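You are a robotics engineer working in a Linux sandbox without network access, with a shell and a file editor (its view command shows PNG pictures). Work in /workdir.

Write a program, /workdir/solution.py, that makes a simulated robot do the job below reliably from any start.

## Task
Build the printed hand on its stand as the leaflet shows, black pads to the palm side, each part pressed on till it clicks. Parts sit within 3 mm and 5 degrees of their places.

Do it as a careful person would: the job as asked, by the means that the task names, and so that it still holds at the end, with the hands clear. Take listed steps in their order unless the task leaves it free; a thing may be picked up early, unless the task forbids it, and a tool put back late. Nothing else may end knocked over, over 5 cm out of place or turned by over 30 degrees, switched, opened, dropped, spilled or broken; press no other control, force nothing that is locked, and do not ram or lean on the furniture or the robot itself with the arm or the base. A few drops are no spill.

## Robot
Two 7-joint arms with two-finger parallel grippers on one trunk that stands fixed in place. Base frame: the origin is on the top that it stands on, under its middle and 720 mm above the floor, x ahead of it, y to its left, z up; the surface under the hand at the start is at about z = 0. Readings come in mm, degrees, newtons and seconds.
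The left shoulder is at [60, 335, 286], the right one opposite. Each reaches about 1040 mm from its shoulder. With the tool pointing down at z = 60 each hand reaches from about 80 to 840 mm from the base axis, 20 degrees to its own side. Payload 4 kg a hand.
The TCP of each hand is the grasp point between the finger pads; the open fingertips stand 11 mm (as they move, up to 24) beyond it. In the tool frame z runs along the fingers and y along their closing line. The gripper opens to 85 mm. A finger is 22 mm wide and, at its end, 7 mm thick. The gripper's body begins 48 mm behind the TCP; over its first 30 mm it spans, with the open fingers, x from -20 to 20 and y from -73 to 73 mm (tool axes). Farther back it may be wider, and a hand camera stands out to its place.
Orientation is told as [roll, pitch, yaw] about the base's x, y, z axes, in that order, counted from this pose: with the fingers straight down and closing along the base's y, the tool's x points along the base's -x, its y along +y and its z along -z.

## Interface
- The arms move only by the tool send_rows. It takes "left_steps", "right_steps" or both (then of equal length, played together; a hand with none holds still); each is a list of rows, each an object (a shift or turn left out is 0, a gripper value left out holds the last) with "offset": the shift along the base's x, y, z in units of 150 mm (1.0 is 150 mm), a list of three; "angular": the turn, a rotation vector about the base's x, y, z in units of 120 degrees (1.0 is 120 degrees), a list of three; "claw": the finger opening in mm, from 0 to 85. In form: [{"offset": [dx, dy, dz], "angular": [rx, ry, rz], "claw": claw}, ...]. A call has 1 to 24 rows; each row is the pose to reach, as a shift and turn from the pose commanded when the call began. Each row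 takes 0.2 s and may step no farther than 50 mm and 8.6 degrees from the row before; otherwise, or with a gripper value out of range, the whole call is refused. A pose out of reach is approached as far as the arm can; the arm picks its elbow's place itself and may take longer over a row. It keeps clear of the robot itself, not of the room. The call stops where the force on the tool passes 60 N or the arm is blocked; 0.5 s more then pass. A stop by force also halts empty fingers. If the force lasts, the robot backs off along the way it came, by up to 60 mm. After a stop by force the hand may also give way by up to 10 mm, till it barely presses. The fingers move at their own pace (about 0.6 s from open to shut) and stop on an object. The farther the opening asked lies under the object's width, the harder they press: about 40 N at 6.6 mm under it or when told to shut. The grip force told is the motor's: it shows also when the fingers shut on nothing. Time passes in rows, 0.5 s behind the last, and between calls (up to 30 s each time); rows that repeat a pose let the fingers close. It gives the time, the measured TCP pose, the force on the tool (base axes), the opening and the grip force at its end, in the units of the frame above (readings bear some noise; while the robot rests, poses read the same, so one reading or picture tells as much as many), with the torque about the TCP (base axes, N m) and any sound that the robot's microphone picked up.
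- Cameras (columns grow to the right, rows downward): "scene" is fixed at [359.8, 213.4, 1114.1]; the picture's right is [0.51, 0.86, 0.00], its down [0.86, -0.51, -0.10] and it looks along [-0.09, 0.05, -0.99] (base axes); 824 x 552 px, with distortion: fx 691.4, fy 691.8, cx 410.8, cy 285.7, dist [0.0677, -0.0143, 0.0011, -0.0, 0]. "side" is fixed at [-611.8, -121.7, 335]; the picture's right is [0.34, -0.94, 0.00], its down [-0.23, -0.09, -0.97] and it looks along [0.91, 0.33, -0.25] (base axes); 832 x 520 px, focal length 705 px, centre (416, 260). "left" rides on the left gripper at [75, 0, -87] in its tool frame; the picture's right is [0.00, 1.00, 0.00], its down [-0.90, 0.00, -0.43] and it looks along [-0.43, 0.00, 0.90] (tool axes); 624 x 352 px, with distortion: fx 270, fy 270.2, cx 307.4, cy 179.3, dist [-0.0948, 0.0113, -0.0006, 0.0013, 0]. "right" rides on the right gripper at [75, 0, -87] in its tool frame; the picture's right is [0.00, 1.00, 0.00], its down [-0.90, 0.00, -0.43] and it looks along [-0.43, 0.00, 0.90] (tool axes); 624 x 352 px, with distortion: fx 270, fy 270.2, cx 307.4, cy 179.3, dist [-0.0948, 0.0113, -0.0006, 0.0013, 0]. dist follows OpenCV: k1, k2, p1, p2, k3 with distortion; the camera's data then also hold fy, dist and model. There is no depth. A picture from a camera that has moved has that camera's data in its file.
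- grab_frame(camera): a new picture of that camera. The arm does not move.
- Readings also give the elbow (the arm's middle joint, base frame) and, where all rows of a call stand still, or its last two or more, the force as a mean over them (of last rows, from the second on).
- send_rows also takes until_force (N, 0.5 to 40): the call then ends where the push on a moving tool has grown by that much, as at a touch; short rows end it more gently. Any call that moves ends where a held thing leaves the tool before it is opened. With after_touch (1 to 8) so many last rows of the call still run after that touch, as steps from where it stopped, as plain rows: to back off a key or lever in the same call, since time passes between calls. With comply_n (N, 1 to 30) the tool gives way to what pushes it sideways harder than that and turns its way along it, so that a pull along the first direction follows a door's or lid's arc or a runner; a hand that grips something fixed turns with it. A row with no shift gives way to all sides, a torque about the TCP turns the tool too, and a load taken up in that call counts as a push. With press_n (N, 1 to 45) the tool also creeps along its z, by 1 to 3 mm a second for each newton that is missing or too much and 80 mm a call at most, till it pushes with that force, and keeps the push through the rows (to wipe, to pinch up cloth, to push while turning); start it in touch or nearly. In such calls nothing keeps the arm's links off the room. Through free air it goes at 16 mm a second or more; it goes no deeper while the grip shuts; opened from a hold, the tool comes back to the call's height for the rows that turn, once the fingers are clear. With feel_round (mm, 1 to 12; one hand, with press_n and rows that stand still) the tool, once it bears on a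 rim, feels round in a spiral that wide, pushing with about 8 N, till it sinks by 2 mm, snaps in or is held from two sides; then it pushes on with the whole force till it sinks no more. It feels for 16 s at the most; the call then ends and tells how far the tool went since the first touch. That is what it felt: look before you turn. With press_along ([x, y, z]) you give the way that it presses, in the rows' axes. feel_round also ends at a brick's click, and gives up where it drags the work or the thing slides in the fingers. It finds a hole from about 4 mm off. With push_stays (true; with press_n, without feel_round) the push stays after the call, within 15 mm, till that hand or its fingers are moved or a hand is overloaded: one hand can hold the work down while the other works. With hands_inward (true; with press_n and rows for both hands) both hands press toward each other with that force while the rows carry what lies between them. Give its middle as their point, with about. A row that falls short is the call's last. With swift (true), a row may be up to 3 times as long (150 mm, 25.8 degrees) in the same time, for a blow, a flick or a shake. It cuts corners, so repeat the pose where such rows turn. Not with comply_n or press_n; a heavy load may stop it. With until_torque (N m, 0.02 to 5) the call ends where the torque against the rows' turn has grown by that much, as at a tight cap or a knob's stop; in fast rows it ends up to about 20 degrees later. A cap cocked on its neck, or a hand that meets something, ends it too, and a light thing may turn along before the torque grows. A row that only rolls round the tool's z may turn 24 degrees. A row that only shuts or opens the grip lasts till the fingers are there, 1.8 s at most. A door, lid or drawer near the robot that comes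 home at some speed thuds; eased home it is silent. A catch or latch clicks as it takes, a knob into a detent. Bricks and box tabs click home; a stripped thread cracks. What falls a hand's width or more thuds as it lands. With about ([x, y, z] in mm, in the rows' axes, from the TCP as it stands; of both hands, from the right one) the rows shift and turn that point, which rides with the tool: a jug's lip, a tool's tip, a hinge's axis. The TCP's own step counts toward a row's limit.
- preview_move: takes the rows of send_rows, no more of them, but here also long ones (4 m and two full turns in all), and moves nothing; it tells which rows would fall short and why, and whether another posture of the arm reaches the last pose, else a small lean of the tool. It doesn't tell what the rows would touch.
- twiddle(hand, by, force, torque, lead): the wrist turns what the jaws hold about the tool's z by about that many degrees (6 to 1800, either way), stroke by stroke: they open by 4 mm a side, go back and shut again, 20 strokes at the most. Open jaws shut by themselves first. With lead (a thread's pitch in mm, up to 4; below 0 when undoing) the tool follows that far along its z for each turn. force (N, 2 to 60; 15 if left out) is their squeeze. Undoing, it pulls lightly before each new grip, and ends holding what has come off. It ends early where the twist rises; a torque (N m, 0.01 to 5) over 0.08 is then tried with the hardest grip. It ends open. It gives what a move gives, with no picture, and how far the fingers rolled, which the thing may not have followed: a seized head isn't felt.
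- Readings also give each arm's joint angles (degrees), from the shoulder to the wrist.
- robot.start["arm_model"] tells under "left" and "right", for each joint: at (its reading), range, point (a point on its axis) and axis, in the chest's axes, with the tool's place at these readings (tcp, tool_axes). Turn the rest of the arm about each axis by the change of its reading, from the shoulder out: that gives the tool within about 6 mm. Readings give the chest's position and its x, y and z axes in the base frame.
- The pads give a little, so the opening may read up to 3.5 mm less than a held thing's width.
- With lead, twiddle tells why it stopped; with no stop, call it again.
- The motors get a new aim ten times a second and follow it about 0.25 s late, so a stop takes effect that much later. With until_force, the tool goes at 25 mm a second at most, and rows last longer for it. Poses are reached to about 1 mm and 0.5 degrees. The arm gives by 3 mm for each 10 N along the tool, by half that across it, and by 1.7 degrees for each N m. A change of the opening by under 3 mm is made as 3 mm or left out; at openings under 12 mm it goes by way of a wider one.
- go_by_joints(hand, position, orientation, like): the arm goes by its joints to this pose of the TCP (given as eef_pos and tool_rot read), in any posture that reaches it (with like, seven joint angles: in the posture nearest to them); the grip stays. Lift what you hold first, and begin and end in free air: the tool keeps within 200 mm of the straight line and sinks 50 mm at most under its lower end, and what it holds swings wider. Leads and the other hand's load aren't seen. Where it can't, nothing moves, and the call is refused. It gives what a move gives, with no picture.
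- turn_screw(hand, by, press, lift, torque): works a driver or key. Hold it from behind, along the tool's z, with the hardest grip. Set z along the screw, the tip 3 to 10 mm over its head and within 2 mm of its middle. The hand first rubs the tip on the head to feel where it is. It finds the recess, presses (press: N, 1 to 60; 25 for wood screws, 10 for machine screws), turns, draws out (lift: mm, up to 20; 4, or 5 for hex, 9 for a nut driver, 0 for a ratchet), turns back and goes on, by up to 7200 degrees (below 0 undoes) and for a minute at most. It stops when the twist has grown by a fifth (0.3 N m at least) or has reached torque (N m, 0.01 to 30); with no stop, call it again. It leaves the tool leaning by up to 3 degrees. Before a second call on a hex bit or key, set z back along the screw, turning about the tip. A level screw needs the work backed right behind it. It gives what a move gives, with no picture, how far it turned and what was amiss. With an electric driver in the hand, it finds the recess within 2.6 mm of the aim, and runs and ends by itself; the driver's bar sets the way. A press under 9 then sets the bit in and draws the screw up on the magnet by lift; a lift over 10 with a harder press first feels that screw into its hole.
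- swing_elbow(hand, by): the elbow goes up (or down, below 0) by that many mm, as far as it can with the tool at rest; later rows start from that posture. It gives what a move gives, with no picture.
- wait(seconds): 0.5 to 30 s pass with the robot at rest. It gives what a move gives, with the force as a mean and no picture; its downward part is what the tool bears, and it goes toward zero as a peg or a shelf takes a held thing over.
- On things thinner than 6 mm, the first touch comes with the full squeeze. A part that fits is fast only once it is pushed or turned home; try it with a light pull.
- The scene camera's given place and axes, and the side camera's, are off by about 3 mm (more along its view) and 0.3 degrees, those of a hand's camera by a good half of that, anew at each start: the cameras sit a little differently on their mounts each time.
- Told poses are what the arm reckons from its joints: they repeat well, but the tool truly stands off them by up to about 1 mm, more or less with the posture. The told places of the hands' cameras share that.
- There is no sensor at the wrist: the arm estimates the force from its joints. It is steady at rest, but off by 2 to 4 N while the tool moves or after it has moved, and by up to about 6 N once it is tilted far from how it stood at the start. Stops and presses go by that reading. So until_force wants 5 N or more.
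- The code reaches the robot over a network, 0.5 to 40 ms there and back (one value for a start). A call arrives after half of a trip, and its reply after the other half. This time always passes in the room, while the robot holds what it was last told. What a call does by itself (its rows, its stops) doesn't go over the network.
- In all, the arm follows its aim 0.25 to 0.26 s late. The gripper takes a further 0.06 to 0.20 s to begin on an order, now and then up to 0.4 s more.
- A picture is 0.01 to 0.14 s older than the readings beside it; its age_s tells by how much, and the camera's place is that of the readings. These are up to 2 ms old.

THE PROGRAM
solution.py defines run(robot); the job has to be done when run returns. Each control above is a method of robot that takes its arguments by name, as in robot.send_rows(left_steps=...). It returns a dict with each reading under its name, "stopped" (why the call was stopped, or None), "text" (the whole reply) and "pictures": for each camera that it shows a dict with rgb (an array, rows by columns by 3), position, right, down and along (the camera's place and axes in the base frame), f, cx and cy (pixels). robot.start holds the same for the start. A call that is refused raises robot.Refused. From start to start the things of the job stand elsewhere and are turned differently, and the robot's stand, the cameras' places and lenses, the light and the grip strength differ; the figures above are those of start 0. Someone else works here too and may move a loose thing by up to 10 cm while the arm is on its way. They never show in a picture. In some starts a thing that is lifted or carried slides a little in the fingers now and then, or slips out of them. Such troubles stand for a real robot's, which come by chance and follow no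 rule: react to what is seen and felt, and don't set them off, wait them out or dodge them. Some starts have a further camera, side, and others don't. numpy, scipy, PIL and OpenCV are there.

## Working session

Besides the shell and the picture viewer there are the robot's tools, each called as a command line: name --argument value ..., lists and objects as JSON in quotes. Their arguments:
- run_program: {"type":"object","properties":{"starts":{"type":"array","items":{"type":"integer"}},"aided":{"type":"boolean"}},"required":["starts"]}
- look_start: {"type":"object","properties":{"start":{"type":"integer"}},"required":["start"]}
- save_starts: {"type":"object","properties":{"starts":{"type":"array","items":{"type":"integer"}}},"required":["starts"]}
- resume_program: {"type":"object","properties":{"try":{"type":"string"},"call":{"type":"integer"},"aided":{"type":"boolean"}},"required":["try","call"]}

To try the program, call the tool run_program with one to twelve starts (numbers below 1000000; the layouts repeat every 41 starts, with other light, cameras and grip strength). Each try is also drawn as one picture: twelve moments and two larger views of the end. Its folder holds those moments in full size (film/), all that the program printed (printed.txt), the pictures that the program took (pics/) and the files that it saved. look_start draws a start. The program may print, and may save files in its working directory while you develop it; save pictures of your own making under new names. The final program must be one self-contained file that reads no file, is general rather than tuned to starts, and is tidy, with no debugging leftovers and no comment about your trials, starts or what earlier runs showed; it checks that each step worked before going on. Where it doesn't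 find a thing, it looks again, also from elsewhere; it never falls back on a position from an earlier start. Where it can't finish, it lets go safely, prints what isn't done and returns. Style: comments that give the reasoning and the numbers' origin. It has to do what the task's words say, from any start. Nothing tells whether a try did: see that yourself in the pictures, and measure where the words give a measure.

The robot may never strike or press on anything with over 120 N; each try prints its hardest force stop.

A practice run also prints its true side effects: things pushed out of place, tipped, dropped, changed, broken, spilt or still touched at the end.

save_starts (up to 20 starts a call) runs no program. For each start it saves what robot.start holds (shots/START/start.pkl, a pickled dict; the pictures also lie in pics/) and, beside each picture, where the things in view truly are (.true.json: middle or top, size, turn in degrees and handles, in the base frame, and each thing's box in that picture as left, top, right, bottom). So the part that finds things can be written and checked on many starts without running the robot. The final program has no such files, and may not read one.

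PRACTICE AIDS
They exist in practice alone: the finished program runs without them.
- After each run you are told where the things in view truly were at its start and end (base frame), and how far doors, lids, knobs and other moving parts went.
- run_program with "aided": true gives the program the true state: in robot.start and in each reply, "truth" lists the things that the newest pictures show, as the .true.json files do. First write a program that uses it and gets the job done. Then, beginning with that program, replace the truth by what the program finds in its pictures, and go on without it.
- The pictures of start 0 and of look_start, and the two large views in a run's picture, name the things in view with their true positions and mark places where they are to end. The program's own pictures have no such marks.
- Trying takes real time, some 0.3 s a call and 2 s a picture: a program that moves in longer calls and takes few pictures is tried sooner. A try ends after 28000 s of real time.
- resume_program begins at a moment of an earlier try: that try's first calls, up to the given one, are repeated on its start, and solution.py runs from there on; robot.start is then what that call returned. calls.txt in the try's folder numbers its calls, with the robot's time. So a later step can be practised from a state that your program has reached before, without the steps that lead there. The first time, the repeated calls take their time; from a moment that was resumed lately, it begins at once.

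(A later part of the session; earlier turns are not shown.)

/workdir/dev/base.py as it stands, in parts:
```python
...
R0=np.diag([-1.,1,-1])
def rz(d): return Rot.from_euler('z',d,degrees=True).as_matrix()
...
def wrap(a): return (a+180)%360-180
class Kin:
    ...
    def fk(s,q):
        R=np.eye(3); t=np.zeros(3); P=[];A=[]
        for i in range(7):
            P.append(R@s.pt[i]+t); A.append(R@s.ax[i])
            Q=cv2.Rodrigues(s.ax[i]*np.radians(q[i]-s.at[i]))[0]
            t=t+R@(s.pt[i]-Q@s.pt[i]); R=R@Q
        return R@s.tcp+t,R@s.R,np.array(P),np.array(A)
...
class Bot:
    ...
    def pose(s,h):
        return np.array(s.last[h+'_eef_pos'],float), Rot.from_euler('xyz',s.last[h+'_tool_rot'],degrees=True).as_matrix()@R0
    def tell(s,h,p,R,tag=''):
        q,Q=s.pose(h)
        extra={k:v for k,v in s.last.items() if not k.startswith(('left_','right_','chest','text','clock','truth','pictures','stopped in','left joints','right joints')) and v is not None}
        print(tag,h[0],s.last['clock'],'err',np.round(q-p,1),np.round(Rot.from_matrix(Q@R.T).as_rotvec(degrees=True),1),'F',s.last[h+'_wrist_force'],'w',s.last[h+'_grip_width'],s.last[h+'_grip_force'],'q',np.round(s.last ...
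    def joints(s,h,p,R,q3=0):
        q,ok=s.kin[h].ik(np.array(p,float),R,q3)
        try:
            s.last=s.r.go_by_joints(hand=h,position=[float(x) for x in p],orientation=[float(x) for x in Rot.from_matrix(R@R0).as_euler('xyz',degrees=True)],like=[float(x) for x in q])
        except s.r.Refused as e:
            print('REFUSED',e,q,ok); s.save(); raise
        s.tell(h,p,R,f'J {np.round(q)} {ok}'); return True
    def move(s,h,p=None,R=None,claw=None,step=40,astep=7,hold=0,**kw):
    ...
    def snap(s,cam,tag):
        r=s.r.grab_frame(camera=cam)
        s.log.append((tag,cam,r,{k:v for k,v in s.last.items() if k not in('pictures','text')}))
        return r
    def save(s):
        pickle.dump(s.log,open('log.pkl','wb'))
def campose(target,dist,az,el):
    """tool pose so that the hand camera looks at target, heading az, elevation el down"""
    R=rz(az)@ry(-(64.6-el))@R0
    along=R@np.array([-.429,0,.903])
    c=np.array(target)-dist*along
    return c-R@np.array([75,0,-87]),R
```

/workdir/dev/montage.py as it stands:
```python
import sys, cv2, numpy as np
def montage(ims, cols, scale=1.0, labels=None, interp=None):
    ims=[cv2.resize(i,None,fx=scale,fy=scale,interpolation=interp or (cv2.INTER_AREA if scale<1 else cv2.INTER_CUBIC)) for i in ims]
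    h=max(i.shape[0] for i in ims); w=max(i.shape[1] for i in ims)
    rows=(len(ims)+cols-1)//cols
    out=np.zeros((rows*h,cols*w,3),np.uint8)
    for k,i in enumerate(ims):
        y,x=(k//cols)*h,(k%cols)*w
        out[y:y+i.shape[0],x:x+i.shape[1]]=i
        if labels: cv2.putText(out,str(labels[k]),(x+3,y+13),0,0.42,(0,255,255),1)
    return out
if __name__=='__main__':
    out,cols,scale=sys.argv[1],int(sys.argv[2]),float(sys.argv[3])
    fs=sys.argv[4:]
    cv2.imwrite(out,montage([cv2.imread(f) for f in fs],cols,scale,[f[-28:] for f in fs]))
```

```bash
cd /workdir && sed -e "s/'name': //; s/'size'.*'yaw'/yaw/; s/ q \[[^]]*\]//" runs/011_start2/out.txt | grep -v "^M.*w 40" | cut -c1-420 | head -60
```

```text
M r 1.4 err [-0.4  0.1 -0.7] [ 0.1 -0.3  0. ] F [1.3, -0.8, -0.3] w 85.2 0.1 
J [-75.   3.   0.  99.   0.  78.  -5.] True r 9.4 err [-0.1 -0.5 -0.1] [ 0.2  0.  -0.2] F [3.0, -0.7, -0.7] w 85.2 0.1 
==== white palm
J [  27.   -6.    0.  127.    0.   58. -158.] True l 25.0 err [-0.   0.1 -0.1] [-0.1  0.2 -0.1] F [0.2, -0.3, -1.0] w 85.2 0.2 
M l 26.1 err [-0.2 -0.2 -0.3] [ 0.1 -0.  -0.1] F [0.8, 0.1, -0.5] w 39.6 0.1 
M l 26.8 err [-0.1 -0.2  0.1] [-0.  -0.1  0.3] F [0.3, -0.7, 0.1] w 39.6 0.0 
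M l 28.1 err [-0.6  0.4 -0.4] [ 0.1  0.1 -0.2] F [0.6, -1.2, -0.6] w 39.6 0.1 
{'white palm', 'centre': [270.0, 217.0, 47.0], yaw: -49.0, 'tilt': 0, 'foot_top_z': [0.0, 94.0]}
M l 29.6 err [ 0.9 -0.1  1.4] [-0.  -0.1 -0. ] F [-0.1, -1.6, 1.2] w 26.0 37.5 
{'white palm', 'centre': [271.0, 217.0, 47.0], yaw: -49.0, 'tilt': 0, 'foot_top_z': [0.0, 94.0]}
M l 31.1 err [-0.1  0.2 -1.2] [ 0.1  0.1 -0.1] F [0.8, 0.0, -2.7] w 26.0 37.0 
J [  66.   31.    0.   74.    0.   74. -156.] True l 34.1 err [-0.3  0.  -0.5] [-0.   0.1  0.2] F [0.1, 0.6, -1.4] w 26.0 36.8 
M l 35.2 err [ 0.7 -0.1  0.6] [-0.2 -0.2 -0.1] F [0.1, -1.8, -1.2] w 26.0 37.2 
{'white palm', 'centre': [268.0, -165.0, 93.0], yaw: -90.0, 'tilt': 0, 'foot_top_z': [46.0, 140.0]}
M l 37.1 err [ 0.1 -0.6  2.3] [ 0.3 -0.1 -0.2] F [0.1, -0.2, 0.5] w 26.0 36.9 {'stopped': "stopped in row 5 (left hand): the force on the tool changed by as much as was asked; the commanded pose now lies on the row's line, as far along as the tool got"}
touch l 37.1 err [ 0.1 -0.6  2.3] [ 0.3 -0.1 -0.2] F [0.1, -0.2, 0.5] w 26.0 36.9 {'stopped': "stopped in row 5 (left hand): the force on the tool changed by as much as was asked; the commanded pose now lies on the row's line, as far along as the tool got"}
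M l 40.2 err [-0.1  0.5 -1.6] [-0.2 -0.1 -0. ] F [-4.1, 8.5, 26.1] w 26.0 36.9 {'heard': 'snap'}
pressed l 40.2 err [ 0.  -0.1  0.7] [ 0.1 -0.2 -0.2] F [-4.1, 8.5, 26.1] w 26.0 36.9 {'heard': 'snap'}
{'white palm', 'centre': [267.0, -164.0, 73.0], yaw: -90.0, 'tilt': 0, 'foot_top_z': [26.0, 120.0]}
{'white palm', 'centre': [267.0, -164.0, 73.0], yaw: -90.0, 'tilt': 0, 'foot_top_z': [26.0, 120.0]}
==== red thumb link
J [ 64.   2.   0. 120.   0.  58.  33.] True l 54.8 err [-0.1 -0.3  0.4] [-0.1  0.1  0.2] F [-0.4, -1.2, -0.1] w 40.0 0.0 
{'red thumb link', 'centre': [181.0, 77.0, 22.0], yaw: 83.0, 'tilt': 0, 'foot_top_z': [0.0, 44.0]}
M l 59.6 err [0. 0. 0.] [0. 0. 0.] F [0.0, -0.2, -0.9] w 18.4 37.1 
{'red thumb link', 'centre': [181.0, 77.0, 22.0], yaw: 83.0, 'tilt': 0, 'foot_top_z': [0.0, 44.0]}
M l 61.3 err [-1.2  0.4  0.7] [ 0.1 -0.   0. ] F [-0.5, 0.0, -1.4] w 18.4 37.4 
J [  69.   40.    0.   59.    0.   81. -159.] True l 71.6 err [-0.1 -0.1  0.2] [0.1 0.1 0.2] F [0.7, -0.9, -0.3] w 18.4 36.3 
M l 72.9 err [ 0.4 -0.2 -0.2] [-0.1 -0.2 -0.3] F [0.0, 0.4, -0.1] w 18.4 37.0 
{'red thumb link', 'centre': [267.0, -212.0, 109.0], yaw: -90.0, 'tilt': 0, 'foot_top_z': [87.0, 131.0]}
M l 74.2 err [-0.2 -1.1  0.7] [-0.4 -0.2  0.2] F [0.0, -4.3, 0.8] w 18.4 36.9 
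touch l 74.2 err [-0.2 -1.1  0.7] [-0.4 -0.2  0.2] F [0.0, -4.3, 0.8] w 18.4 36.9 
M l 77.3 err [ 0.1 -0.7 -1.5] [ 0.1  0.  -0. ] F [-3.0, 6.0, 29.2] w 18.4 37.1 {'heard': 'snap'}
pressed l 77.3 err [-0.1 -1.8 -0.8] [-0.3 -0.2  0.2] F [-3.0, 6.0, 29.2] w 18.4 37.1 {'heard': 'snap'}
{'red thumb link', 'centre': [267.0, -214.0, 88.0], yaw: -90.0, 'tilt': 0, 'foot_top_z': [66.0, 110.0]}
{'red thumb link', 'centre': [267.0, -214.0, 88.0], yaw: -90.0, 'tilt': 0, 'foot_top_z': [66.0, 110.0]}
==== red thumb tip
J [59. 54.  0. 35.  0. 91. 77.] True l 93.8 err [ 0.  -0.2  0.3] [ 0.1 -0.1  0.1] F [-0.4, -0.1, 0.0] w 40.0 0.1 
{'red thumb tip', 'centre': [395.0, -232.0, 15.0], yaw: 44.0, 'tilt': 0, 'foot_top_z': [0.0, 29.0]}
M l 98.8 err [ 0.1 -0.1  0.2] [-0.1  0.1  0. ] F [-0.8, -0.7, 0.0] w 18.8 37.0 
{'red thumb tip', 'centre': [396.0, -233.0, 15.0], yaw: 43.0, 'tilt': 1, 'foot_top_z': [0.0, 29.0]}
M l 100.6 err [-0.5  0.9 -0.7] [ 0.2 -0.2  0. ] F [-0.2, 0.5, -2.0] w 18.8 36.7 
J [  69.   40.    0.   59.    0.   81. -159.] True l 113.1 err [-0.3  0.3 -0.4] [ 0.  -0.2 -0. ] F [0.4, -0.4, 0.1] w 18.8 36.9 
M l 114.2 err [ 0.3 -0.3  0.5] [ 0.   0.4 -0.1] F [0.4, -0.6, -0.4] w 18.8 36.5 
{'red thumb tip', 'centre': [267.0, -213.0, 135.0], yaw: -91.0, 'tilt': 1, 'foot_top_z': [120.0, 150.0]}
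M l 115.7 err [ 0.  -1.1  1.9] [-0.1 -0.1 -0.1] F [-0.1, -2.6, 3.1] w 18.8 37.0 
touch l 115.7 err [ 0.  -1.1  1.9] [-0.1 -0.1 -0.1] F [-0.1, -2.6, 3.1] w 18.8 37.0 
M l 132.6 err [-1.2  0.7 -0.5] [-1.1 -1.2  1.2] F [11.9, -10.0, 4.1] w 18.8 37.0 {'the left tool went since the first touch': [-1.1, 0.8, 0.0]}
pressed l 132.6 err [-1.2 -0.4  1.4] [-1.2 -1.3  1.1] F [11.9, -10.0, 4.1] w 18.8 37.0 {'the left tool went since the first touch': [-1.1, 0.8, 0.0]}
{'red thumb tip', 'centre': [266.0, -213.0, 116.0], yaw: -90.0, 'tilt': 2, 'foot_top_z': [101.0, 131.0]}
{'red thumb tip', 'centre': [267.0, -213.0, 116.0], yaw: -89.0, 'tilt': 0, 'foot_top_z': [102.0, 131.0]}
==== long orange link
REFUSED it found no way there; nothing moved [ 84.62  40.16   0.    62.32   0.    77.52 122.38] True
```

```bash
cd /workdir && cat dev/base.py - > solution.py <<'E'
import sys
def run(robot):
    sys.stdout=open('out.txt','w',buffering=1)
    print('T0',time.time())
    b=Bot(robot)
    T={t['name']:t for t in robot.start['truth']}
    def truth(n,cam=None):
        T.update({t['name']:t for t in (b.snap(cam,n) if cam else b.last)['truth']}); return T[n]
    B={'left':np.array([60,330]),'right':np.array([60,-330])}
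    def good(n,h):
        c=np.array(T[n]['centre'][:2])
        return n!='leaflet' and T[n]['tilt']<5 and 255<np.linalg.norm(c-B[h])<470 and c[0]>130 and c[1]*B[h][1]>-20000 and all(np.linalg.norm(c-t['centre'][:2])>(100 if 'palm' in m else 45) for m,t in T.items() if m!=n)
    h=max(B,key=lambda h:sum(good(n,h) for n in T))
    names=[n for n in T if good(n,h)]
    for k,n in enumerate((names*6)[:6]):
        t=truth(n,'scene')
        if t['tilt']>5: continue
        def goal(t,yaw=None):
            p=np.array(t['centre'])*[1,1,0]
            if n=='white palm': p=p-rz(t['yaw'])@[14,0,0]
            az=np.degrees(np.arctan2(*(p[:2]-B[h])[::-1]))
            y=t['yaw']+(10 if k%2 else -5)
            y=min((y,y+180),key=lambda y:abs(wrap(y-(az+180 if yaw is None else yaw))))
            return p,y
        p,y=goal(t); zg=max(28,t['size'][2]-4)
        def rel(tag):
            t=truth(n); q,Q=b.pose(h)
            print('REL',n,tag,b.last['clock'],Q.T@(t['centre']-q),'yaw',round(wrap(2*(t['yaw']-b.last[h+'_tool_rot'][2]))/2,1),'tilt',t['tilt'],'z',t['foot_top_z'],'w',b.last[h+'_grip_width'],b.last.get('heard',''),b.last['stopped'] or '')
        try:
            if k==0: b.joints(h,p+[0,0,280],rz(y)@R0)
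            b.move(h,p+[0,0,zg+70],rz(y)@R0,claw=40,astep=8.5); p,y=goal(truth(n,h),y); R=rz(y)@R0
            b.move(h,p+[0,0,zg+50],R);  p,y=goal(truth(n),y)
            b.move(h,p+[0,0,zg],R,step=20); rel('down')
            b.move(h,claw=0); rel('shut')
            d=np.r_[(B[h]-p[:2])*0.25,0]
            for tag,q in [('lift1',[0,0,zg+30]),('lift2',[0,0,220]),('carry',d+[0,0,220]),('back',[0,0,zg+100]),('low',[0,0,zg+15])]:
                b.move(h,p+q,R,swift=False); rel(tag)
            b.move(h,p+[0,0,zg-2],R,step=5,until_force=6); rel('set')
            b.move(h,claw=40); b.move(h,p+[0,0,150],R)
        except Exception as e: print('EXC',e); break
    b.save()
    print('T1',time.time())
E
```

```text
(no output)
```

run_program --starts '[4,6,8,12,16,40]' --aided true

```text
start 4: the program ran to its end; ended at 82 s after 90 calls; force stops 0; side effects: none; picture: runs/012_start4/film.png
truly, at the start (base frame, mm): white palm middle [331.0, 228.0, 47.0], turned -109.0 degrees; long yellow link middle [237.0, -120.0, 21.0], turned 134.0 degrees; long green link middle [164.0, 140.0, 25.0], turned 129.0 degrees; long blue link middle [254.0, -358.0, 26.0], turned -28.0 degrees; long orange link middle [278.0, -622.0, 24.0], turned 46.0 degrees; red thumb link middle [370.0, -214.0, 22.0], turned 180.0 degrees; short yellow link middle [385.0, -172.0, 16.0], turned 124.0 degrees; short green link middle [306.0, -361.0, 18.0], turned 25.0 degrees; short blue link middle [354.0, -271.0, 19.0], turned 3.0 degrees; short orange link middle [360.0, -466.0, 18.0], turned -6.0 degrees; red thumb tip middle [233.0, -546.0, 15.0], turned -50.0 degrees; yellow fingertip middle [182.0, -631.0, 12.0], turned -105.0 degrees; green fingertip middle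 [72.0, -69.0, 13.0], turned -59.0 degrees; blue fingertip middle [272.0, 21.0, 13.0], turned -101.0 degrees; orange fingertip middle [129.0, -1.0, 13.0], turned -33.0 degrees; leaflet middle [529.0, -213.0, 133.0], turned -85.0 degrees
truly, at the end (base frame, mm): white palm middle [331.0, 228.0, 47.0], turned -109.0 degrees; long yellow link middle [236.0, -121.0, 21.0], turned 129.0 degrees; long green link middle [164.0, 140.0, 25.0], turned 129.0 degrees; long blue link middle [254.0, -358.0, 26.0], turned -28.0 degrees; long orange link middle [278.0, -622.0, 24.0], turned 46.0 degrees; red thumb link middle [370.0, -214.0, 22.0], turned 180.0 degrees; short yellow link middle [385.0, -172.0, 16.0], turned 124.0 degrees; short green link middle [306.0, -361.0, 18.0], turned 25.0 degrees; short blue link middle [354.0, -271.0, 19.0], turned 3.0 degrees; short orange link middle [360.0, -466.0, 18.0], turned -6.0 degrees; red thumb tip middle [233.0, -546.0, 15.0], turned -50.0 degrees; yellow fingertip middle [182.0, -631.0, 12.0], turned -105.0 degrees; green fingertip middle [72.0, -69.0, 13.0], turned -59.0 degrees; blue fingertip middle [272.0, 21.0, 13.0], turned -101.0 degrees; orange fingertip middle [129.0, -1.0, 13.0], turned -33.0 degrees; leaflet middle [529.0, -213.0, 133.0], turned -85.0 degrees

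start 6: the program ran to its end; ended at 101 s after 85 calls; force stops 0; side effects: none; picture: runs/012_start6/film.png
truly, at the start (base frame, mm): white palm middle [175.0, 375.0, 47.0], turned -58.0 degrees; long yellow link middle [303.0, -303.0, 21.0], turned -16.0 degrees; long green link middle [292.0, 250.0, 25.0], turned 29.0 degrees; long blue link middle [274.0, -122.0, 26.0], turned -158.0 degrees; long orange link middle [153.0, -440.0, 24.0], turned 35.0 degrees; red thumb link middle [235.0, -76.0, 22.0], turned 162.0 degrees; short yellow link middle [409.0, -9.0, 16.0], turned -170.0 degrees; short green link middle [293.0, 182.0, 18.0], turned -65.0 degrees; short blue link middle [432.0, -297.0, 19.0], turned -177.0 degrees; short orange link middle [217.0, -290.0, 18.0], turned 31.0 degrees; red thumb tip middle [261.0, -362.0, 15.0], turned -52.0 degrees; yellow fingertip middle [222.0, -147.0, 12.0], turned -100.0 degrees; green fingertip middle [403.0, 181.0, 13.0], turned 28.0 degrees; blue fingertip middle [374.0, 255.0, 13.0], turned -69.0 degrees; orange fingertip middle [386.0, 67.0, 13.0], turned 49.0 degrees; leaflet middle [549.0, 51.0, 133.0], turned -90.0 degrees
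truly, at the end (base frame, mm): white palm middle [175.0, 375.0, 47.0], turned -58.0 degrees; long yellow link middle [303.0, -303.0, 21.0], turned -16.0 degrees; long green link middle [292.0, 250.0, 25.0], turned 29.0 degrees; long blue link middle [274.0, -122.0, 26.0], turned -158.0 degrees; long orange link middle [153.0, -440.0, 24.0], turned 35.0 degrees; red thumb link middle [235.0, -76.0, 22.0], turned 162.0 degrees; short yellow link middle [409.0, -9.0, 16.0], turned -170.0 degrees; short green link middle [293.0, 185.0, 18.0], turned -76.0 degrees; short blue link middle [432.0, -297.0, 19.0], turned -177.0 degrees; short orange link middle [217.0, -290.0, 18.0], turned 31.0 degrees; red thumb tip middle [261.0, -362.0, 15.0], turned -52.0 degrees; yellow fingertip middle [222.0, -147.0, 12.0], turned -100.0 degrees; green fingertip middle [330.0, 179.0, 13.0], turned 49.0 degrees; blue fingertip middle [374.0, 255.0, 13.0], turned -74.0 degrees; orange fingertip middle [385.0, 66.0, 13.0], turned 58.0 degrees; leaflet middle [549.0, 51.0, 133.0], turned -90.0 degrees

start 8: the program ran to its end; ended at 93 s after 86 calls; force stops 0; side effects: none; picture: runs/012_start8/film.png
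truly, at the start (base frame, mm): white palm middle [198.0, 704.0, 47.0], turned 118.0 degrees; long yellow link middle [292.0, 362.0, 21.0], turned 126.0 degrees; long green link middle [316.0, 582.0, 25.0], turned 73.0 degrees; long blue link middle [174.0, -126.0, 26.0], turned 62.0 degrees; long orange link middle [394.0, -147.0, 24.0], turned -33.0 degrees; red thumb link middle [344.0, 366.0, 22.0], turned 85.0 degrees; short yellow link middle [214.0, 432.0, 16.0], turned 56.0 degrees; short green link middle [231.0, -233.0, 18.0], turned -52.0 degrees; short blue link middle [251.0, -162.0, 19.0], turned 62.0 degrees; short orange link middle [349.0, 236.0, 18.0], turned 140.0 degrees; red thumb tip middle [316.0, 53.0, 15.0], turned 79.0 degrees; yellow fingertip middle [345.0, 162.0, 12.0], turned 27.0 degrees; green fingertip middle [231.0, 363.0, 13.0], turned -73.0 degrees; blue fingertip middle [334.0, 284.0, 13.0], turned -167.0 degrees; orange fingertip middle [137.0, 411.0, 13.0], turned -51.0 degrees; leaflet middle [499.0, 219.0, 133.0], turned -85.0 degrees
truly, at the end (base frame, mm): white palm middle [199.0, 705.0, 47.0], turned 113.0 degrees; long yellow link middle [292.0, 362.0, 21.0], turned 126.0 degrees; long green link middle [317.0, 581.0, 25.0], turned 82.0 degrees; long blue link middle [174.0, -126.0, 26.0], turned 62.0 degrees; long orange link middle [394.0, -147.0, 24.0], turned -33.0 degrees; red thumb link middle [343.0, 366.0, 22.0], turned 82.0 degrees; short yellow link middle [214.0, 432.0, 16.0], turned 56.0 degrees; short green link middle [231.0, -233.0, 18.0], turned -52.0 degrees; short blue link middle [251.0, -162.0, 19.0], turned 62.0 degrees; short orange link middle [351.0, 235.0, 18.0], turned 151.0 degrees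; red thumb tip middle [316.0, 53.0, 15.0], turned 79.0 degrees; yellow fingertip middle [345.0, 162.0, 12.0], turned 28.0 degrees; green fingertip middle [231.0, 363.0, 13.0], turned -73.0 degrees; blue fingertip middle [334.0, 284.0, 13.0], turned -167.0 degrees; orange fingertip middle [137.0, 411.0, 13.0], turned -51.0 degrees; leaflet middle [499.0, 219.0, 133.0], turned -85.0 degrees

start 12: the program ran to its end; ended at 93 s after 85 calls; force stops 0; side effects: none; picture: runs/012_start12/film.png
truly, at the start (base frame, mm): white palm middle [323.0, 492.0, 47.0], turned -22.0 degrees; long yellow link middle [186.0, 71.0, 21.0], turned -176.0 degrees; long green link middle [241.0, 176.0, 25.0], turned 4.0 degrees; long blue link middle [280.0, -197.0, 26.0], turned 71.0 degrees; long orange link middle [221.0, -366.0, 24.0], turned 29.0 degrees; red thumb link middle [336.0, 151.0, 22.0], turned 144.0 degrees; short yellow link middle [184.0, -90.0, 16.0], turned -134.0 degrees; short green link middle [287.0, -137.0, 18.0], turned -142.0 degrees; short blue link middle [327.0, -215.0, 19.0], turned -127.0 degrees; short orange link middle [165.0, -229.0, 18.0], turned 173.0 degrees; red thumb tip middle [395.0, -307.0, 15.0], turned -32.0 degrees; yellow fingertip middle [188.0, -10.0, 12.0], turned -149.0 degrees; green fingertip middle [298.0, 282.0, 13.0], turned -20.0 degrees; blue fingertip middle [290.0, 358.0, 13.0], turned 53.0 degrees; orange fingertip middle [89.0, 28.0, 13.0], turned -143.0 degrees; leaflet middle [536.0, 5.0, 133.0], turned -89.0 degrees
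truly, at the end (base frame, mm): white palm middle [323.0, 492.0, 47.0], turned -22.0 degrees; long yellow link middle [186.0, 71.0, 21.0], turned -176.0 degrees; long green link middle [241.0, 176.0, 25.0], turned 4.0 degrees; long blue link middle [281.0, -196.0, 26.0], turned 64.0 degrees; long orange link middle [221.0, -366.0, 24.0], turned 29.0 degrees; red thumb link middle [336.0, 151.0, 22.0], turned 144.0 degrees; short yellow link middle [183.0, -91.0, 16.0], turned -124.0 degrees; short green link middle [287.0, -136.0, 18.0], turned -148.0 degrees; short blue link middle [327.0, -216.0, 19.0], turned -116.0 degrees; short orange link middle [165.0, -229.0, 18.0], turned 173.0 degrees; red thumb tip middle [394.0, -306.0, 15.0], turned -37.0 degrees; yellow fingertip middle [187.0, -10.0, 12.0], turned -140.0 degrees; green fingertip middle [298.0, 282.0, 13.0], turned -20.0 degrees; blue fingertip middle [290.0, 358.0, 13.0], turned 53.0 degrees; orange fingertip middle [89.0, 28.0, 13.0], turned -143.0 degrees; leaflet middle [536.0, 5.0, 133.0], turned -89.0 degrees

start 16: the program ran to its end; ended at 91 s after 85 calls; force stops 0; side effects: none; picture: runs/012_start16/film.png
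truly, at the start (base frame, mm): white palm middle [76.0, 167.0, 47.0], turned 78.0 degrees; long yellow link middle [209.0, -304.0, 21.0], turned -103.0 degrees; long green link middle [388.0, 228.0, 25.0], turned 75.0 degrees; long blue link middle [137.0, -188.0, 26.0], turned -179.0 degrees; long orange link middle [400.0, -177.0, 24.0], turned 93.0 degrees; red thumb link middle [307.0, 142.0, 22.0], turned 13.0 degrees; short yellow link middle [184.0, 362.0, 16.0], turned 161.0 degrees; short green link middle [91.0, -7.0, 18.0], turned 97.0 degrees; short blue link middle [256.0, -235.0, 19.0], turned 137.0 degrees; short orange link middle [136.0, 141.0, 18.0], turned -16.0 degrees; red thumb tip middle [457.0, -159.0, 15.0], turned 106.0 degrees; yellow fingertip middle [127.0, -36.0, 12.0], turned -86.0 degrees; green fingertip middle [69.0, 47.0, 13.0], turned 41.0 degrees; blue fingertip middle [382.0, 176.0, 13.0], turned 109.0 degrees; orange fingertip middle [173.0, 36.0, 13.0], turned 156.0 degrees; leaflet middle [563.0, 112.0, 133.0], turned -88.0 degrees
truly, at the end (base frame, mm): white palm middle [76.0, 167.0, 47.0], turned 78.0 degrees; long yellow link middle [209.0, -304.0, 21.0], turned -103.0 degrees; long green link middle [388.0, 227.0, 25.0], turned 64.0 degrees; long blue link middle [137.0, -188.0, 26.0], turned -179.0 degrees; long orange link middle [400.0, -177.0, 24.0], turned 93.0 degrees; red thumb link middle [306.0, 142.0, 22.0], turned 33.0 degrees; short yellow link middle [184.0, 362.0, 16.0], turned 161.0 degrees; short green link middle [91.0, -7.0, 18.0], turned 97.0 degrees; short blue link middle [256.0, -235.0, 19.0], turned 137.0 degrees; short orange link middle [136.0, 141.0, 18.0], turned -16.0 degrees; red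 thumb tip middle [457.0, -159.0, 15.0], turned 106.0 degrees; yellow fingertip middle [127.0, -36.0, 12.0], turned -86.0 degrees; green fingertip middle [69.0, 47.0, 13.0], turned 41.0 degrees; blue fingertip middle [382.0, 175.0, 13.0], turned 105.0 degrees; orange fingertip middle [173.0, 36.0, 13.0], turned 165.0 degrees; leaflet middle [563.0, 112.0, 133.0], turned -88.0 degrees

start 40: the program ran to its end; ended at 85 s after 73 calls; force stops 0; side effects: none; picture: runs/012_start40/film.png
truly, at the start (base frame, mm): white palm middle [369.0, 345.0, 47.0], turned 124.0 degrees; long yellow link middle [185.0, 123.0, 21.0], turned -115.0 degrees; long green link middle [282.0, 210.0, 25.0], turned 66.0 degrees; long blue link middle [64.0, -167.0, 26.0], turned 99.0 degrees; long orange link middle [253.0, -172.0, 24.0], turned 142.0 degrees; red thumb link middle [259.0, 148.0, 22.0], turned -132.0 degrees; short yellow link middle [298.0, 377.0, 16.0], turned -180.0 degrees; short green link middle [254.0, -52.0, 18.0], turned 72.0 degrees; short blue link middle [178.0, 84.0, 19.0], turned 83.0 degrees; short orange link middle [179.0, 44.0, 18.0], turned -81.0 degrees; red thumb tip middle [279.0, -225.0, 15.0], turned -85.0 degrees; yellow fingertip middle [369.0, -391.0, 12.0], turned 57.0 degrees; green fingertip middle [356.0, -173.0, 13.0], turned 81.0 degrees; blue fingertip middle [175.0, 355.0, 13.0], turned 30.0 degrees; orange fingertip middle [235.0, 205.0, 13.0], turned 18.0 degrees; leaflet middle [548.0, 143.0, 133.0], turned -94.0 degrees
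truly, at the end (base frame, mm): white palm middle [368.0, 343.0, 47.0], turned 130.0 degrees; long yellow link middle [185.0, 123.0, 21.0], turned -115.0 degrees; long green link middle [282.0, 210.0, 25.0], turned 66.0 degrees; long blue link middle [64.0, -167.0, 26.0], turned 99.0 degrees; long orange link middle [253.0, -172.0, 24.0], turned 142.0 degrees; red thumb link middle [259.0, 148.0, 22.0], turned -126.0 degrees; short yellow link middle [298.0, 377.0, 16.0], turned -180.0 degrees; short green link middle [370.0, 12.0, 9.0], turned 126.0 degrees; short blue link middle [178.0, 84.0, 19.0], turned 83.0 degrees; short orange link middle [179.0, 44.0, 18.0], turned -81.0 degrees; red thumb tip middle [279.0, -225.0, 15.0], turned -85.0 degrees; yellow fingertip middle [369.0, -391.0, 12.0], turned 57.0 degrees; green fingertip middle [356.0, -173.0, 13.0], turned 81.0 degrees; blue fingertip middle [175.0, 355.0, 13.0], turned 30.0 degrees; orange fingertip middle [235.0, 205.0, 13.0], turned 18.0 degrees; leaflet middle [548.0, 143.0, 133.0], turned -94.0 degrees
```

```bash
cd /workdir; for d in $(ls -d runs/* | tail -6); do echo $d $(grep -h "^T[01]" $d/out.txt | cut -c1-13); grep -E "^(REL|EXC)" $d/out.txt | grep -E "shut|low |EXC|left the|thud" | grep -vE "lift|carry|back| set | down " | cut -c5-120; done
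```

```text
runs/012_start12 T0 1798076770 T1 1798076903
long blue link shut 10.6 [ 1.15 -0.39 22.7 ] yaw -1.5 tilt 1 z [0.0, 52.0] w 18.2  
long blue link low 16.0 [ 1.21 -0.08 22.1 ] yaw -1.9 tilt 1 z [15.0, 67.0] w 18.2  
short yellow link shut 24.4 [-0.78  0.08 11.4 ] yaw 0.9 tilt 1 z [0.0, 32.0] w 18.9  
short yellow link low 30.0 [-1.14 -0.44 11.5 ] yaw 0.1 tilt 1 z [15.0, 47.0] w 18.9  
short green link shut 38.6 [ 0.63 -0.6  13.9 ] yaw -1.0 tilt 1 z [0.0, 36.0] w 18.9  
short green link low 43.9 [ 0.58 -0.16 13.6 ] yaw -1.1 tilt 0 z [15.0, 51.0] w 18.9  
short blue link shut 52.3 [-0.87 -0.29 14.8 ] yaw 2.0 tilt 0 z [0.0, 38.0] w 18.9  
short blue link low 57.7 [-0.51 -0.18 14.8 ] yaw 1.9 tilt 0 z [15.0, 53.0] w 18.9  
red thumb tip shut 67.5 [-1.97  0.05 12.68] yaw 1.0 tilt 1 z [0.0, 30.0] w 18.9  
red thumb tip low 73.5 [-1.51  0.34 16.1 ] yaw 0.0 tilt 1 z [13.0, 42.0] w 18.2  
yellow fingertip shut 82.9 [-1.27 -0.34 16.09] yaw -1.0 tilt 1 z [0.0, 24.0] w 18.9  
yellow fingertip low 88.9 [-0.65 -0.17 15.7 ] yaw -1.1 tilt 1 z [16.0, 39.0] w 18.9  
runs/012_start16 T0 1798076799 T1 1798076921
long green link shut 8.3 [-2.24 -0.67 20.39] yaw -0.1 tilt 1 z [0.0, 50.0] w 18.4  
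long green link low 14.1 [-1.76 -0.18 20.89] yaw -0.1 tilt 1 z [14.0, 64.0] w 18.4  
red thumb link shut 22.5 [ 0.17 -0.81 17.8 ] yaw 1.1 tilt 1 z [0.0, 44.0] w 18.4  
red thumb link low 27.8 [ 0.42 -0.13 17.6 ] yaw 1.1 tilt 1 z [16.0, 60.0] w 18.4  
blue fingertip shut 37.6 [ 0.71  0.76 14.89] yaw 1.0 tilt 1 z [0.0, 27.0] w 18.7  
blue fingertip low 43.6 [ 0.85  0.03 14.2 ] yaw 0.9 tilt 1 z [15.0, 42.0] w 18.7  
orange fingertip shut 53.0 [-0.34 -0.22 14.3 ] yaw -0.9 tilt 0 z [1.0, 26.0] w 18.7  
orange fingertip low 58.8 [-0.32 -0.44 13.8 ] yaw -0.9 tilt 0 z [16.0, 41.0] w 18.7  
long green link shut 68.2 [ 0.29 -0.55 19.6 ] yaw -1.2 tilt 0 z [0.0, 49.0] w 18.4  
long green link low 73.6 [ 0.31 -0.89 19.6 ] yaw -0.9 tilt 0 z [16.0, 65.0] w 18.4  
red thumb link shut 81.3 [-0.25 -0.03 17.  ] yaw -0.3 tilt 1 z [0.0, 45.0] w 18.4  
red thumb link low 86.6 [-0.75 -0.14 17.4 ] yaw -1.0 tilt 1 z [16.0, 60.0] w 18.4  
runs/012_start4 T0 1798076796 T1 1798076898
long yellow link shut 16.5 [-0.8  -1.67 15.1 ] yaw 0.0 tilt 1 z [0.0, 42.0] w 18.2  
long yellow link low 21.7 [-1.08 -1.02 15.9 ] yaw 0.0 tilt 1 z [16.0, 57.0] w 18.2  
long orange link shut 33.7 [ 41.11 -55.7   92.41] yaw 4.9 tilt 0 z [0.0, 48.0] w 0.0  
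long orange link low 37.3 [ 41.11 -58.29 103.47] yaw 3.5 tilt 0 z [0.0, 48.0] w 0.0  
short blue link shut 43.2 [-250.49  115.76   96.21] yaw -45.0 tilt 0 z [0.0, 38.0] w 0.0  
short blue link low 46.8 [-243.25   69.9    94.68] yaw -53.0 tilt 0 z [0.0, 38.0] w 0.0  
short orange link shut 54.7 [-52.7  -61.41 100.62] yaw -70.6 tilt 0 z [0.0, 35.0] w 0.0  
short orange link low 58.3 [-47.67 -64.61 100.69] yaw -72.6 tilt 0 z [0.0, 35.0] w 0.0  
red thumb tip shut 64.9 [ 78.13  20.87 105.28] yaw 61.0 tilt 0 z [0.0, 29.0] w 0.0  
red thumb tip low 68.5 [ 79.03  19.41 106.18] yaw 59.5 tilt 0 z [0.0, 29.0] w 0.0  
yellow fingertip shut 75.1 [171.3   38.83 112.39] yaw 3.2 tilt 0 z [0.0, 23.0] w 0.0  
yellow fingertip low 78.7 [166.54  33.46 113.06] yaw 3.2 tilt 0 z [0.0, 23.0] w 0.0  
runs/012_start40 T0 1798076768 T1 1798076884
white palm shut 15.8 [-13.58   0.24  42.82] yaw 0.0 tilt 0 z [0.0, 94.0] w 26.0  
white palm low 20.8 [-13.5    0.39  42.82] yaw 0.1 tilt 0 z [15.0, 109.0] w 26.0  
red thumb link shut 29.8 [ 0.45  0.65 18.4 ] yaw 0.9 tilt 1 z [0.0, 44.0] w 18.4  
red thumb link low 35.2 [ 0.25  0.65 17.9 ] yaw 1.0 tilt 1 z [15.0, 59.0] w 18.4  
short green link shut 45.6 [-0.23 -0.28 13.6 ] yaw -1.1 tilt 1 z [0.0, 36.0] w 18.8  
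short green link low 50.9 [-0.61  0.43 13.  ] yaw -1.1 tilt 1 z [121.0, 158.0] w 18.8  
white palm shut 60.2 [-15.3    0.61  42.57] yaw 1.3 tilt 0 z [0.0, 94.0] w 26.4  
white palm low 66.8 [-14.55   0.13  42.28] yaw 0.7 tilt 0 z [15.0, 110.0] w 26.0  
red thumb link shut 75.8 [-0.12 -0.38 17.6 ] yaw -0.1 tilt 0 z [0.0, 44.0] w 18.4  
red thumb link low 80.9 [ 0.17  0.05 17.1 ] yaw -0.1 tilt 0 z [16.0, 60.0] w 18.4  
runs/012_start6 T0 1798076770 T1 1798076915
short green link shut 11.4 [-2.01 -0.5  13.51] yaw -1.7 tilt 1 z [0.0, 37.0] w 18.7  
short green link low 16.7 [-1.79 -0.59 13.5 ] yaw -1.2 tilt 1 z [16.0, 52.0] w 18.7  
green fingertip shut 27.0 [ 0.8  -0.96 15.3 ] yaw 2.0 tilt 2 z [0.0, 26.0] w 19.2  
green fingertip low 33.0 [ 0.41 -1.22 14.9 ] yaw 1.5 tilt 2 z [15.0, 40.0] w 18.7  
blue fingertip shut 43.6 [ 0.47  0.84 15.71] yaw 0.2 tilt 1 z [0.0, 26.0] w 18.5  
blue fingertip low 49.5 [ 0.29  0.74 15.  ] yaw -0.2 tilt 1 z [14.0, 41.0] w 18.5  
orange fingertip shut 59.7 [ 0.43  0.3  15.4 ] yaw -0.7 tilt 1 z [0.0, 26.0] w 18.7  
orange fingertip low 65.9 [ 0.33  0.15 15.8 ] yaw -0.8 tilt 1 z [15.0, 40.0] w 18.7  
short green link shut 74.5 [-0.58 -0.75 14.4 ] yaw -1.2 tilt 3 z [0.0, 37.0] w 18.7  
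short green link low 79.8 [-0.94  0.13 13.7 ] yaw -0.5 tilt 3 z [15.0, 52.0] w 18.7  
green fingertip shut 90.5 [ 0.1  -0.83 15.4 ] yaw -0.8 tilt 0 z [0.0, 25.0] w 18.7  
green fingertip low 96.5 [-0.45 -0.83 15.3 ] yaw -0.1 tilt 0 z [15.0, 40.0] w 18.7  
runs/012_start8 T0 1798076772 T1 1798076906
white palm shut 9.6 [14.52 -0.17 43.6 ] yaw 0.1 tilt 0 z [0.0, 94.0] w 25.9  
white palm low 14.9 [13.96 -0.14 44.05] yaw 0.0 tilt 0 z [15.0, 110.0] w 25.9  
long green link shut 24.4 [-0.35 -0.12 19.8 ] yaw -2.0 tilt 0 z [0.0, 49.0] w 18.2  
long green link low 29.9 [-0.45  0.53 20.2 ] yaw -1.1 tilt 0 z [16.0, 65.0] w 18.2  
red thumb link shut 39.1 [ 0.15  0.4  18.4 ] yaw 1.1 tilt 0 z [0.0, 44.0] w 18.2  
red thumb link low 44.8 [-0.5  -0.09 17.7 ] yaw 1.8 tilt 1 z [14.0, 59.0] w 18.2  
short orange link shut 55.0 [ 2.22 -0.4  13.1 ] yaw 0.8 tilt 1 z [0.0, 36.0] w 18.9  
short orange link low 60.4 [ 2.43  0.23 12.9 ] yaw 1.2 tilt 0 z [16.0, 51.0] w 18.9  
red thumb tip shut 68.7 [ 72.37  43.19 109.64] yaw -31.1 tilt 0 z [0.0, 29.0] w 0.0  
red thumb tip low 73.6 [ 37.39 -51.59 176.7 ] yaw 5.7 tilt 0 z [0.0, 29.0] w 0.0  
yellow fingertip shut 80.5 [-75.06 -48.32 183.6 ] yaw -46.4 tilt 0 z [0.0, 23.0] w 0.0  
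yellow fingertip low 89.2 [-0.72 -0.68 35.7 ] yaw -9.8 tilt 0 z [0.0, 23.0] w 0.0  
```

```bash
cd /workdir && grep -n -A14 "short green link shut" runs/012_start40/out.txt | cut -c1-330 | tail -11; echo; grep "REL red thumb tip" runs/012_start12/out.txt; echo; grep -B5 "long orange link down" runs/012_start4/out.txt | cut -c1-330;  echo; grep -B5 "red thumb tip down" runs/012_start8/out.txt | cut -c1-330
```

```text
52-REL short green link lift2 47.0 [-1.07  0.31 13.1 ] yaw -1.1 tilt 1 z [51.0, 87.0] w 18.8  
53-M l 48.9 err [-0.4  1.  -0.6] [-0.1  0.3  0.1] F [0.7, -1.0, 0.5] w 18.8 32.5 q [103.   9.  46. 117.  -8.  57.  61.] 
54-REL short green link carry 48.9 [-0.47  0.24 13.4 ] yaw -1.1 tilt 1 z [188.0, 224.0] w 18.8  
55-M l 50.2 err [-11.8  22.3  20.7] [-0.1 -0.3  0.1] F [0.0, -1.3, -0.4] w 18.8 32.4 q [ 93.  27.  42. 109. -22.  52.  73.] {'left hand out of reach, approached as far as the arm can': 'row 4 (row 4: the arm would meet the other arm; short by 33.0 mm and 0.0 degrees)'}
56-REL short green link back 50.2 [-0.57  0.53 13.7 ] yaw -1.1 tilt 1 z [121.0, 158.0] w 18.8  
57-M l 50.9 err [-11.9  22.3 106. ] [-0.1 -0.3  0.1] F [0.1, -1.3, -0.4] w 18.8 32.8 q [ 93.  27.  42. 109. -22.  52.  73.] {'left hand out of reach, approached as far as the arm can': 'row 1 (row 1: the arm would meet the other arm; short by 36.0 mm and 0.0 degrees)'}
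58-REL short green link low 50.9 [-0.61  0.43 13.  ] yaw -1.1 tilt 1 z [121.0, 158.0] w 18.8  
59-M l 52.3 err [-11.9  22.4 122.9] [-0.1 -0.3  0.1] F [0.0, -1.2, -0.3] w 18.8 32.9 q [ 93.  27.  42. 109. -22.  52.  73.] {'left hand out of reach, approached as far as the arm can': 'row 1 (row 1: the arm would meet the other arm; short by 5.0 mm and 0.0 degrees)'}
60-REL short green link set 52.3 [-0.51  0.39 12.9 ] yaw -1.1 tilt 1 z [121.0, 158.0] w 18.8  
61-M l 53.2 err [0. 0. 0.] [0. 0. 0.] F [0.0, -1.2, -0.3] w 39.6 0.1 q [ 93.  27.  42. 109. -22.  52.  73.] {'heard': 'thud'}
62-M l 53.9 err [-11.9  22.4   2.9] [-0.1 -0.3  0.1] F [0.0, -1.3, -0.2] w 39.6 0.1 q [ 93.  27.  42. 109. -22.  52.  73.] {'left hand out of reach, approached as far as the arm can': 'row 1 (row 1: the arm would meet the other arm; short by 26.0 mm and 0.0 degrees)'}

REL red thumb tip down 66.3 [-0.56  0.24 12.5 ] yaw 5.0 tilt 0 z [0.0, 29.0] w 40.3  
REL red thumb tip shut 67.5 [-1.97  0.05 12.68] yaw 1.0 tilt 1 z [0.0, 30.0] w 18.9  
REL red thumb tip lift1 68.2 [-1.38 -0.38 12.3 ] yaw 1.0 tilt 1 z [31.0, 60.0] w 18.9  
REL red thumb tip lift2 69.7 [-1.57 -0.21 15.9 ] yaw 0.0 tilt 2 z [189.0, 219.0] w 18.2  
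REL red thumb tip carry 70.9 [-1.25 -0.03 15.7 ] yaw 0.1 tilt 1 z [189.0, 218.0] w 18.2  
REL red thumb tip back 72.3 [-1.85  0.14 16.2 ] yaw 0.2 tilt 1 z [98.0, 127.0] w 18.2  
REL red thumb tip low 73.5 [-1.51  0.34 16.1 ] yaw 0.0 tilt 1 z [13.0, 42.0] w 18.2  
REL red thumb tip set 75.0 [-1.47  0.08 15.5 ] yaw 0.0 tilt 1 z [0.0, 29.0] w 18.2  stopped in row 4 (right hand): the force on the tool changed by as much as was asked; the commanded pose now lies on the row's line, as far along as the tool got

M r 24.3 err [0.1 0.  0. ] [0.3 0.5 0. ] F [2.3, 1.1, 1.3] w 40.3 0.0 q [ 48.  30.  -2. 138.   2.  13.  78.] 
M r 25.4 err [0.3 0.1 0.5] [ 0.1 -0.3  0. ] F [1.4, 1.6, -2.7] w 40.3 0.1 q [ 46.  10.  -4. 130.   1.  40.  78.] 
M r 31.1 err [-5.6 69.5  4.4] [  0.   -0.3 -15.5] F [2.4, 0.9, -0.2] w 40.0 0.1 q [ -85.   92. -123.  126.   70.  117.  175.] {'right hand out of reach, approached as far as the arm can': 'row 12 (row 12: joint 6, 7 at its end (1 is at the shoulder); short by 32.0 mm and 7.0 degrees)'}
M r 31.9 err [-5.7 69.6 24.4] [  0.   -0.3 -14.9] F [2.7, 2.3, -1.7] w 40.0 0.0 q [ -85.   92. -123.  126.   70.  117.  176.] {'right hand out of reach, approached as far as the arm can': 'row 1 (row 1: joint 6, 7 at its end (1 is at the shoulder); short by 25.0 mm and 5.0 degrees)'}
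M r 32.6 err [-5.6 69.8 71.8] [ -0.5  -0.1 -14.9] F [3.3, 0.5, -0.7] w 40.0 0.0 q [ -85.   92. -123.  127.   71.  117.  175.] {'right hand out of reach, approached as far as the arm can': 'row 1 (row 1: joint 6, 7 at its end (1 is at the shoulder); short by 16.0 mm and 2.0 degrees)'}
REL long orange link down 32.6 [ 41.18 -55.64  92.41] yaw 4.9 tilt 0 z [0.0, 48.0] w 40.0  

M l 63.3 err [0. 0. 0.] [0. 0. 0.] F [-0.3, 0.8, 1.5] w 40.6 0.0 q [  3.  34. -20. 132.  37.  19. -25.] 
M l 64.5 err [-0.3  0.1  0.2] [-0.1 -0.3  0.3] F [0.0, 1.4, -0.6] w 40.6 0.0 q [-15.  17. -40. 125.  16.  43.  -6.] 
M l 66.0 err [15.9 89.5 22.9] [-2.8  1.3 36.5] F [1.2, 14.1, 0.9] w 40.6 0.0 q [ -5.  27. -48. 124.  28.  39.   7.] {'left hand out of reach, approached as far as the arm can': 'row 5 (row 5: the arm would meet the other arm; short by 4.0 mm and 2.0 degrees)'}
M l 66.8 err [15.8 89.4 42.7] [-2.8  1.3 36.5] F [1.2, 13.9, 0.7] w 40.6 0.0 q [ -5.  27. -48. 124.  28.  39.   7.] {'left hand out of reach, approached as far as the arm can': 'row 1 (row 1: the arm would meet the other arm; short by 17.0 mm and 6.0 degrees)'}
M l 67.6 err [16.1 88.6 92.2] [-3.   1.2 36.5] F [0.9, 14.2, 1.6] w 40.3 0.0 q [ -5.  27. -48. 124.  29.  39.   7.] {'left hand out of reach, approached as far as the arm can': 'row 1 (row 1: the arm would meet the other arm; short by 17.0 mm and 5.0 degrees)'}
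REL red thumb tip down 67.6 [ 71.93  43.62 110.  ] yaw -31.5 tilt 0 z [0.0, 29.0] w 40.3  
```

```bash
cd /workdir
cat > dev/t7.py <<'E'
import sys; sys.path.insert(0,'dev')
from lay import *; from base import *
st=pickle.load(open('shots/0/start.pkl','rb')); K=Kin(st,'left')
def follow(q,p,R,n=20):
    q=np.array(q,float); p0,Q0,_,_=K.fk(q); rv=Rot.from_matrix(R@Q0.T).as_rotvec()
    for k in range(1,n+1):
        for it in range(2):
            t,Q,P,A=K.fk(q)
            e=np.r_[(p0+(p-p0)*k/n-t)/300,cv2.Rodrigues(Rot.from_rotvec(rv*k/n).as_matrix()@Q0@Q.T)[0].ravel()]
            J=np.r_[np.cross(A,t-P).T/300,A.T]
            q+=np.degrees(J.T@np.linalg.solve(J@J.T+1e-4*np.eye(6),e))
    return q
q=[-24,16,1,109,-1,55,25]; p=np.array([300,150,200.])
for y,obs in [(180,[18,8,-21,120,4,52,-41]),(90,[8,9,-33,120,6,52,46]),(20,[-4,11,-47,120,10,52,112]),(-20,[-10,14,-56,120,14,54,147]),(90,[7,10,-34,120,7,52,46])]:
    print(np.round(follow(q,p,rz(y)@R0)),obs); q=obs
import re
for d in sorted(glob.glob('runs/012*')):
    st=pickle.load(open(f"shots/{d.split('start')[1]}/start.pkl",'rb')); prev=None; E=[]
    for l in open(d+'/out.txt'):
        m=re.search(r' ([lr]) [\d.]+ err.* q \[([^]]*)\]',l)
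        if not m: continue
        K=Kin(st,{'l':'left','r':'right'}[m[1]]); q=np.array(m[2].split(),float)
        if prev is not None and l[0]=='M' and np.abs(q-prev).max()>25:
            f=follow(prev,*K.fk(q)[:2]); E.append((int(np.linalg.norm(K.fk(f)[2][3]-K.fk(q)[2][3])),int(q[2]-prev[2]),int(f[2]-prev[2])))
        prev=q
    print(E[:14])
E
python3 dev/t7.py
cat dev/base.py - > solution.py <<'E'
import sys
def run(robot):
    sys.stdout=open('out.txt','w',buffering=1)
    b=Bot(robot)
    h='left'
    H=np.array([300,470,290.])
    b.move('right',[300,-150,360])
    b.joints(h,H-[0,0,130],rz(170)@R0); b.move(h,claw=36)
    b.joints('right',*campose(H,260,80,0))
    for y in (170,80):
        for z in (150,90):
            b.move(h,H-[0,0,z],rz(y)@R0); b.snap('right','g')
    b.move(h,claw=0); b.snap('right','g'); b.move(h,claw=85); b.snap('right','g')
    b.move(h,[200,600,300],rz(200)@R0)
    for t,d,az,el in [([650,-100,450],420,0,0),([650,-450,450],420,-10,0),([650,-450,450],420,-50,0),([200,-800,400],300,-90,20),([400,-800,500],300,-90,20),([-100,0,450],400,130,0)]:
        try: b.joints('right',*campose(t,d,az,el)); b.snap('right','wall')
        except Exception: pass
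    for by in (-100,300): b.last=robot.swing_elbow(hand=h,by=by); b.tell(h,*b.pose(h),'swing')
    b.save()
E
```

```text
[ 17.   8. -22. 120.   4.  52. -41.] [18, 8, -21, 120, 4, 52, -41]
[  7.   9. -33. 120.   7.  52.  46.] [8, 9, -33, 120, 6, 52, 46]
[ -2.  11. -44. 120.  10.  53. 112.] [-4, 11, -47, 120, 10, 52, 112]
[-10.  14. -55. 120.  14.  53. 147.] [-10, 14, -56, 120, 14, 54, 147]
[  7.  10. -34. 120.   7.  52.  46.] [7, 10, -34, 120, 7, 52, 46]
[(1, -1, 0), (0, -1, 0), (2, -5, -3), (0, -3, -2), (0, -4, -4), (0, 0, 1), (0, 3, 3), (10, -10, -4), (0, -3, -2), (1, -6, -5), (1, 25, 25), (0, 6, 6), (1, -27, -26), (0, -4, -3)]
[(5, -3, 0), (0, 1, 0), (0, -4, -3), (2, -21, -20), (1, -13, -13), (68, 50, 19), (1, 3, 4), (0, 7, 6), (1, 24, 23), (2, 10, 11), (0, 10, 10)]
[(3, 2, 0), (0, -2, -1), (1, -2, 0), (541, -119, 21)]
[(0, -20, -19), (0, -11, -8), (1, -16, -14), (0, 5, 5), (138, 53, 0), (7, 16, 9), (3, 21, 21), (4, -7, -5), (11, 1, 4), (1, -24, -24), (0, 10, 11), (2, 20, 21)]
[(1, -1, 0), (0, -1, 0), (1, -4, -2), (1, 26, 25), (0, 8, 8), (2, -31, -29), (0, -3, -2), (1, -6, -5), (1, 12, 12), (0, -4, -4), (1, -7, -5), (0, 30, 30), (0, 9, 9)]
[(1, -4, -3), (1, -6, -5), (0, -4, -5), (2, -25, -24), (1, -22, -21), (13, 10, 4), (3, -25, -24), (0, 27, 25)]
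```

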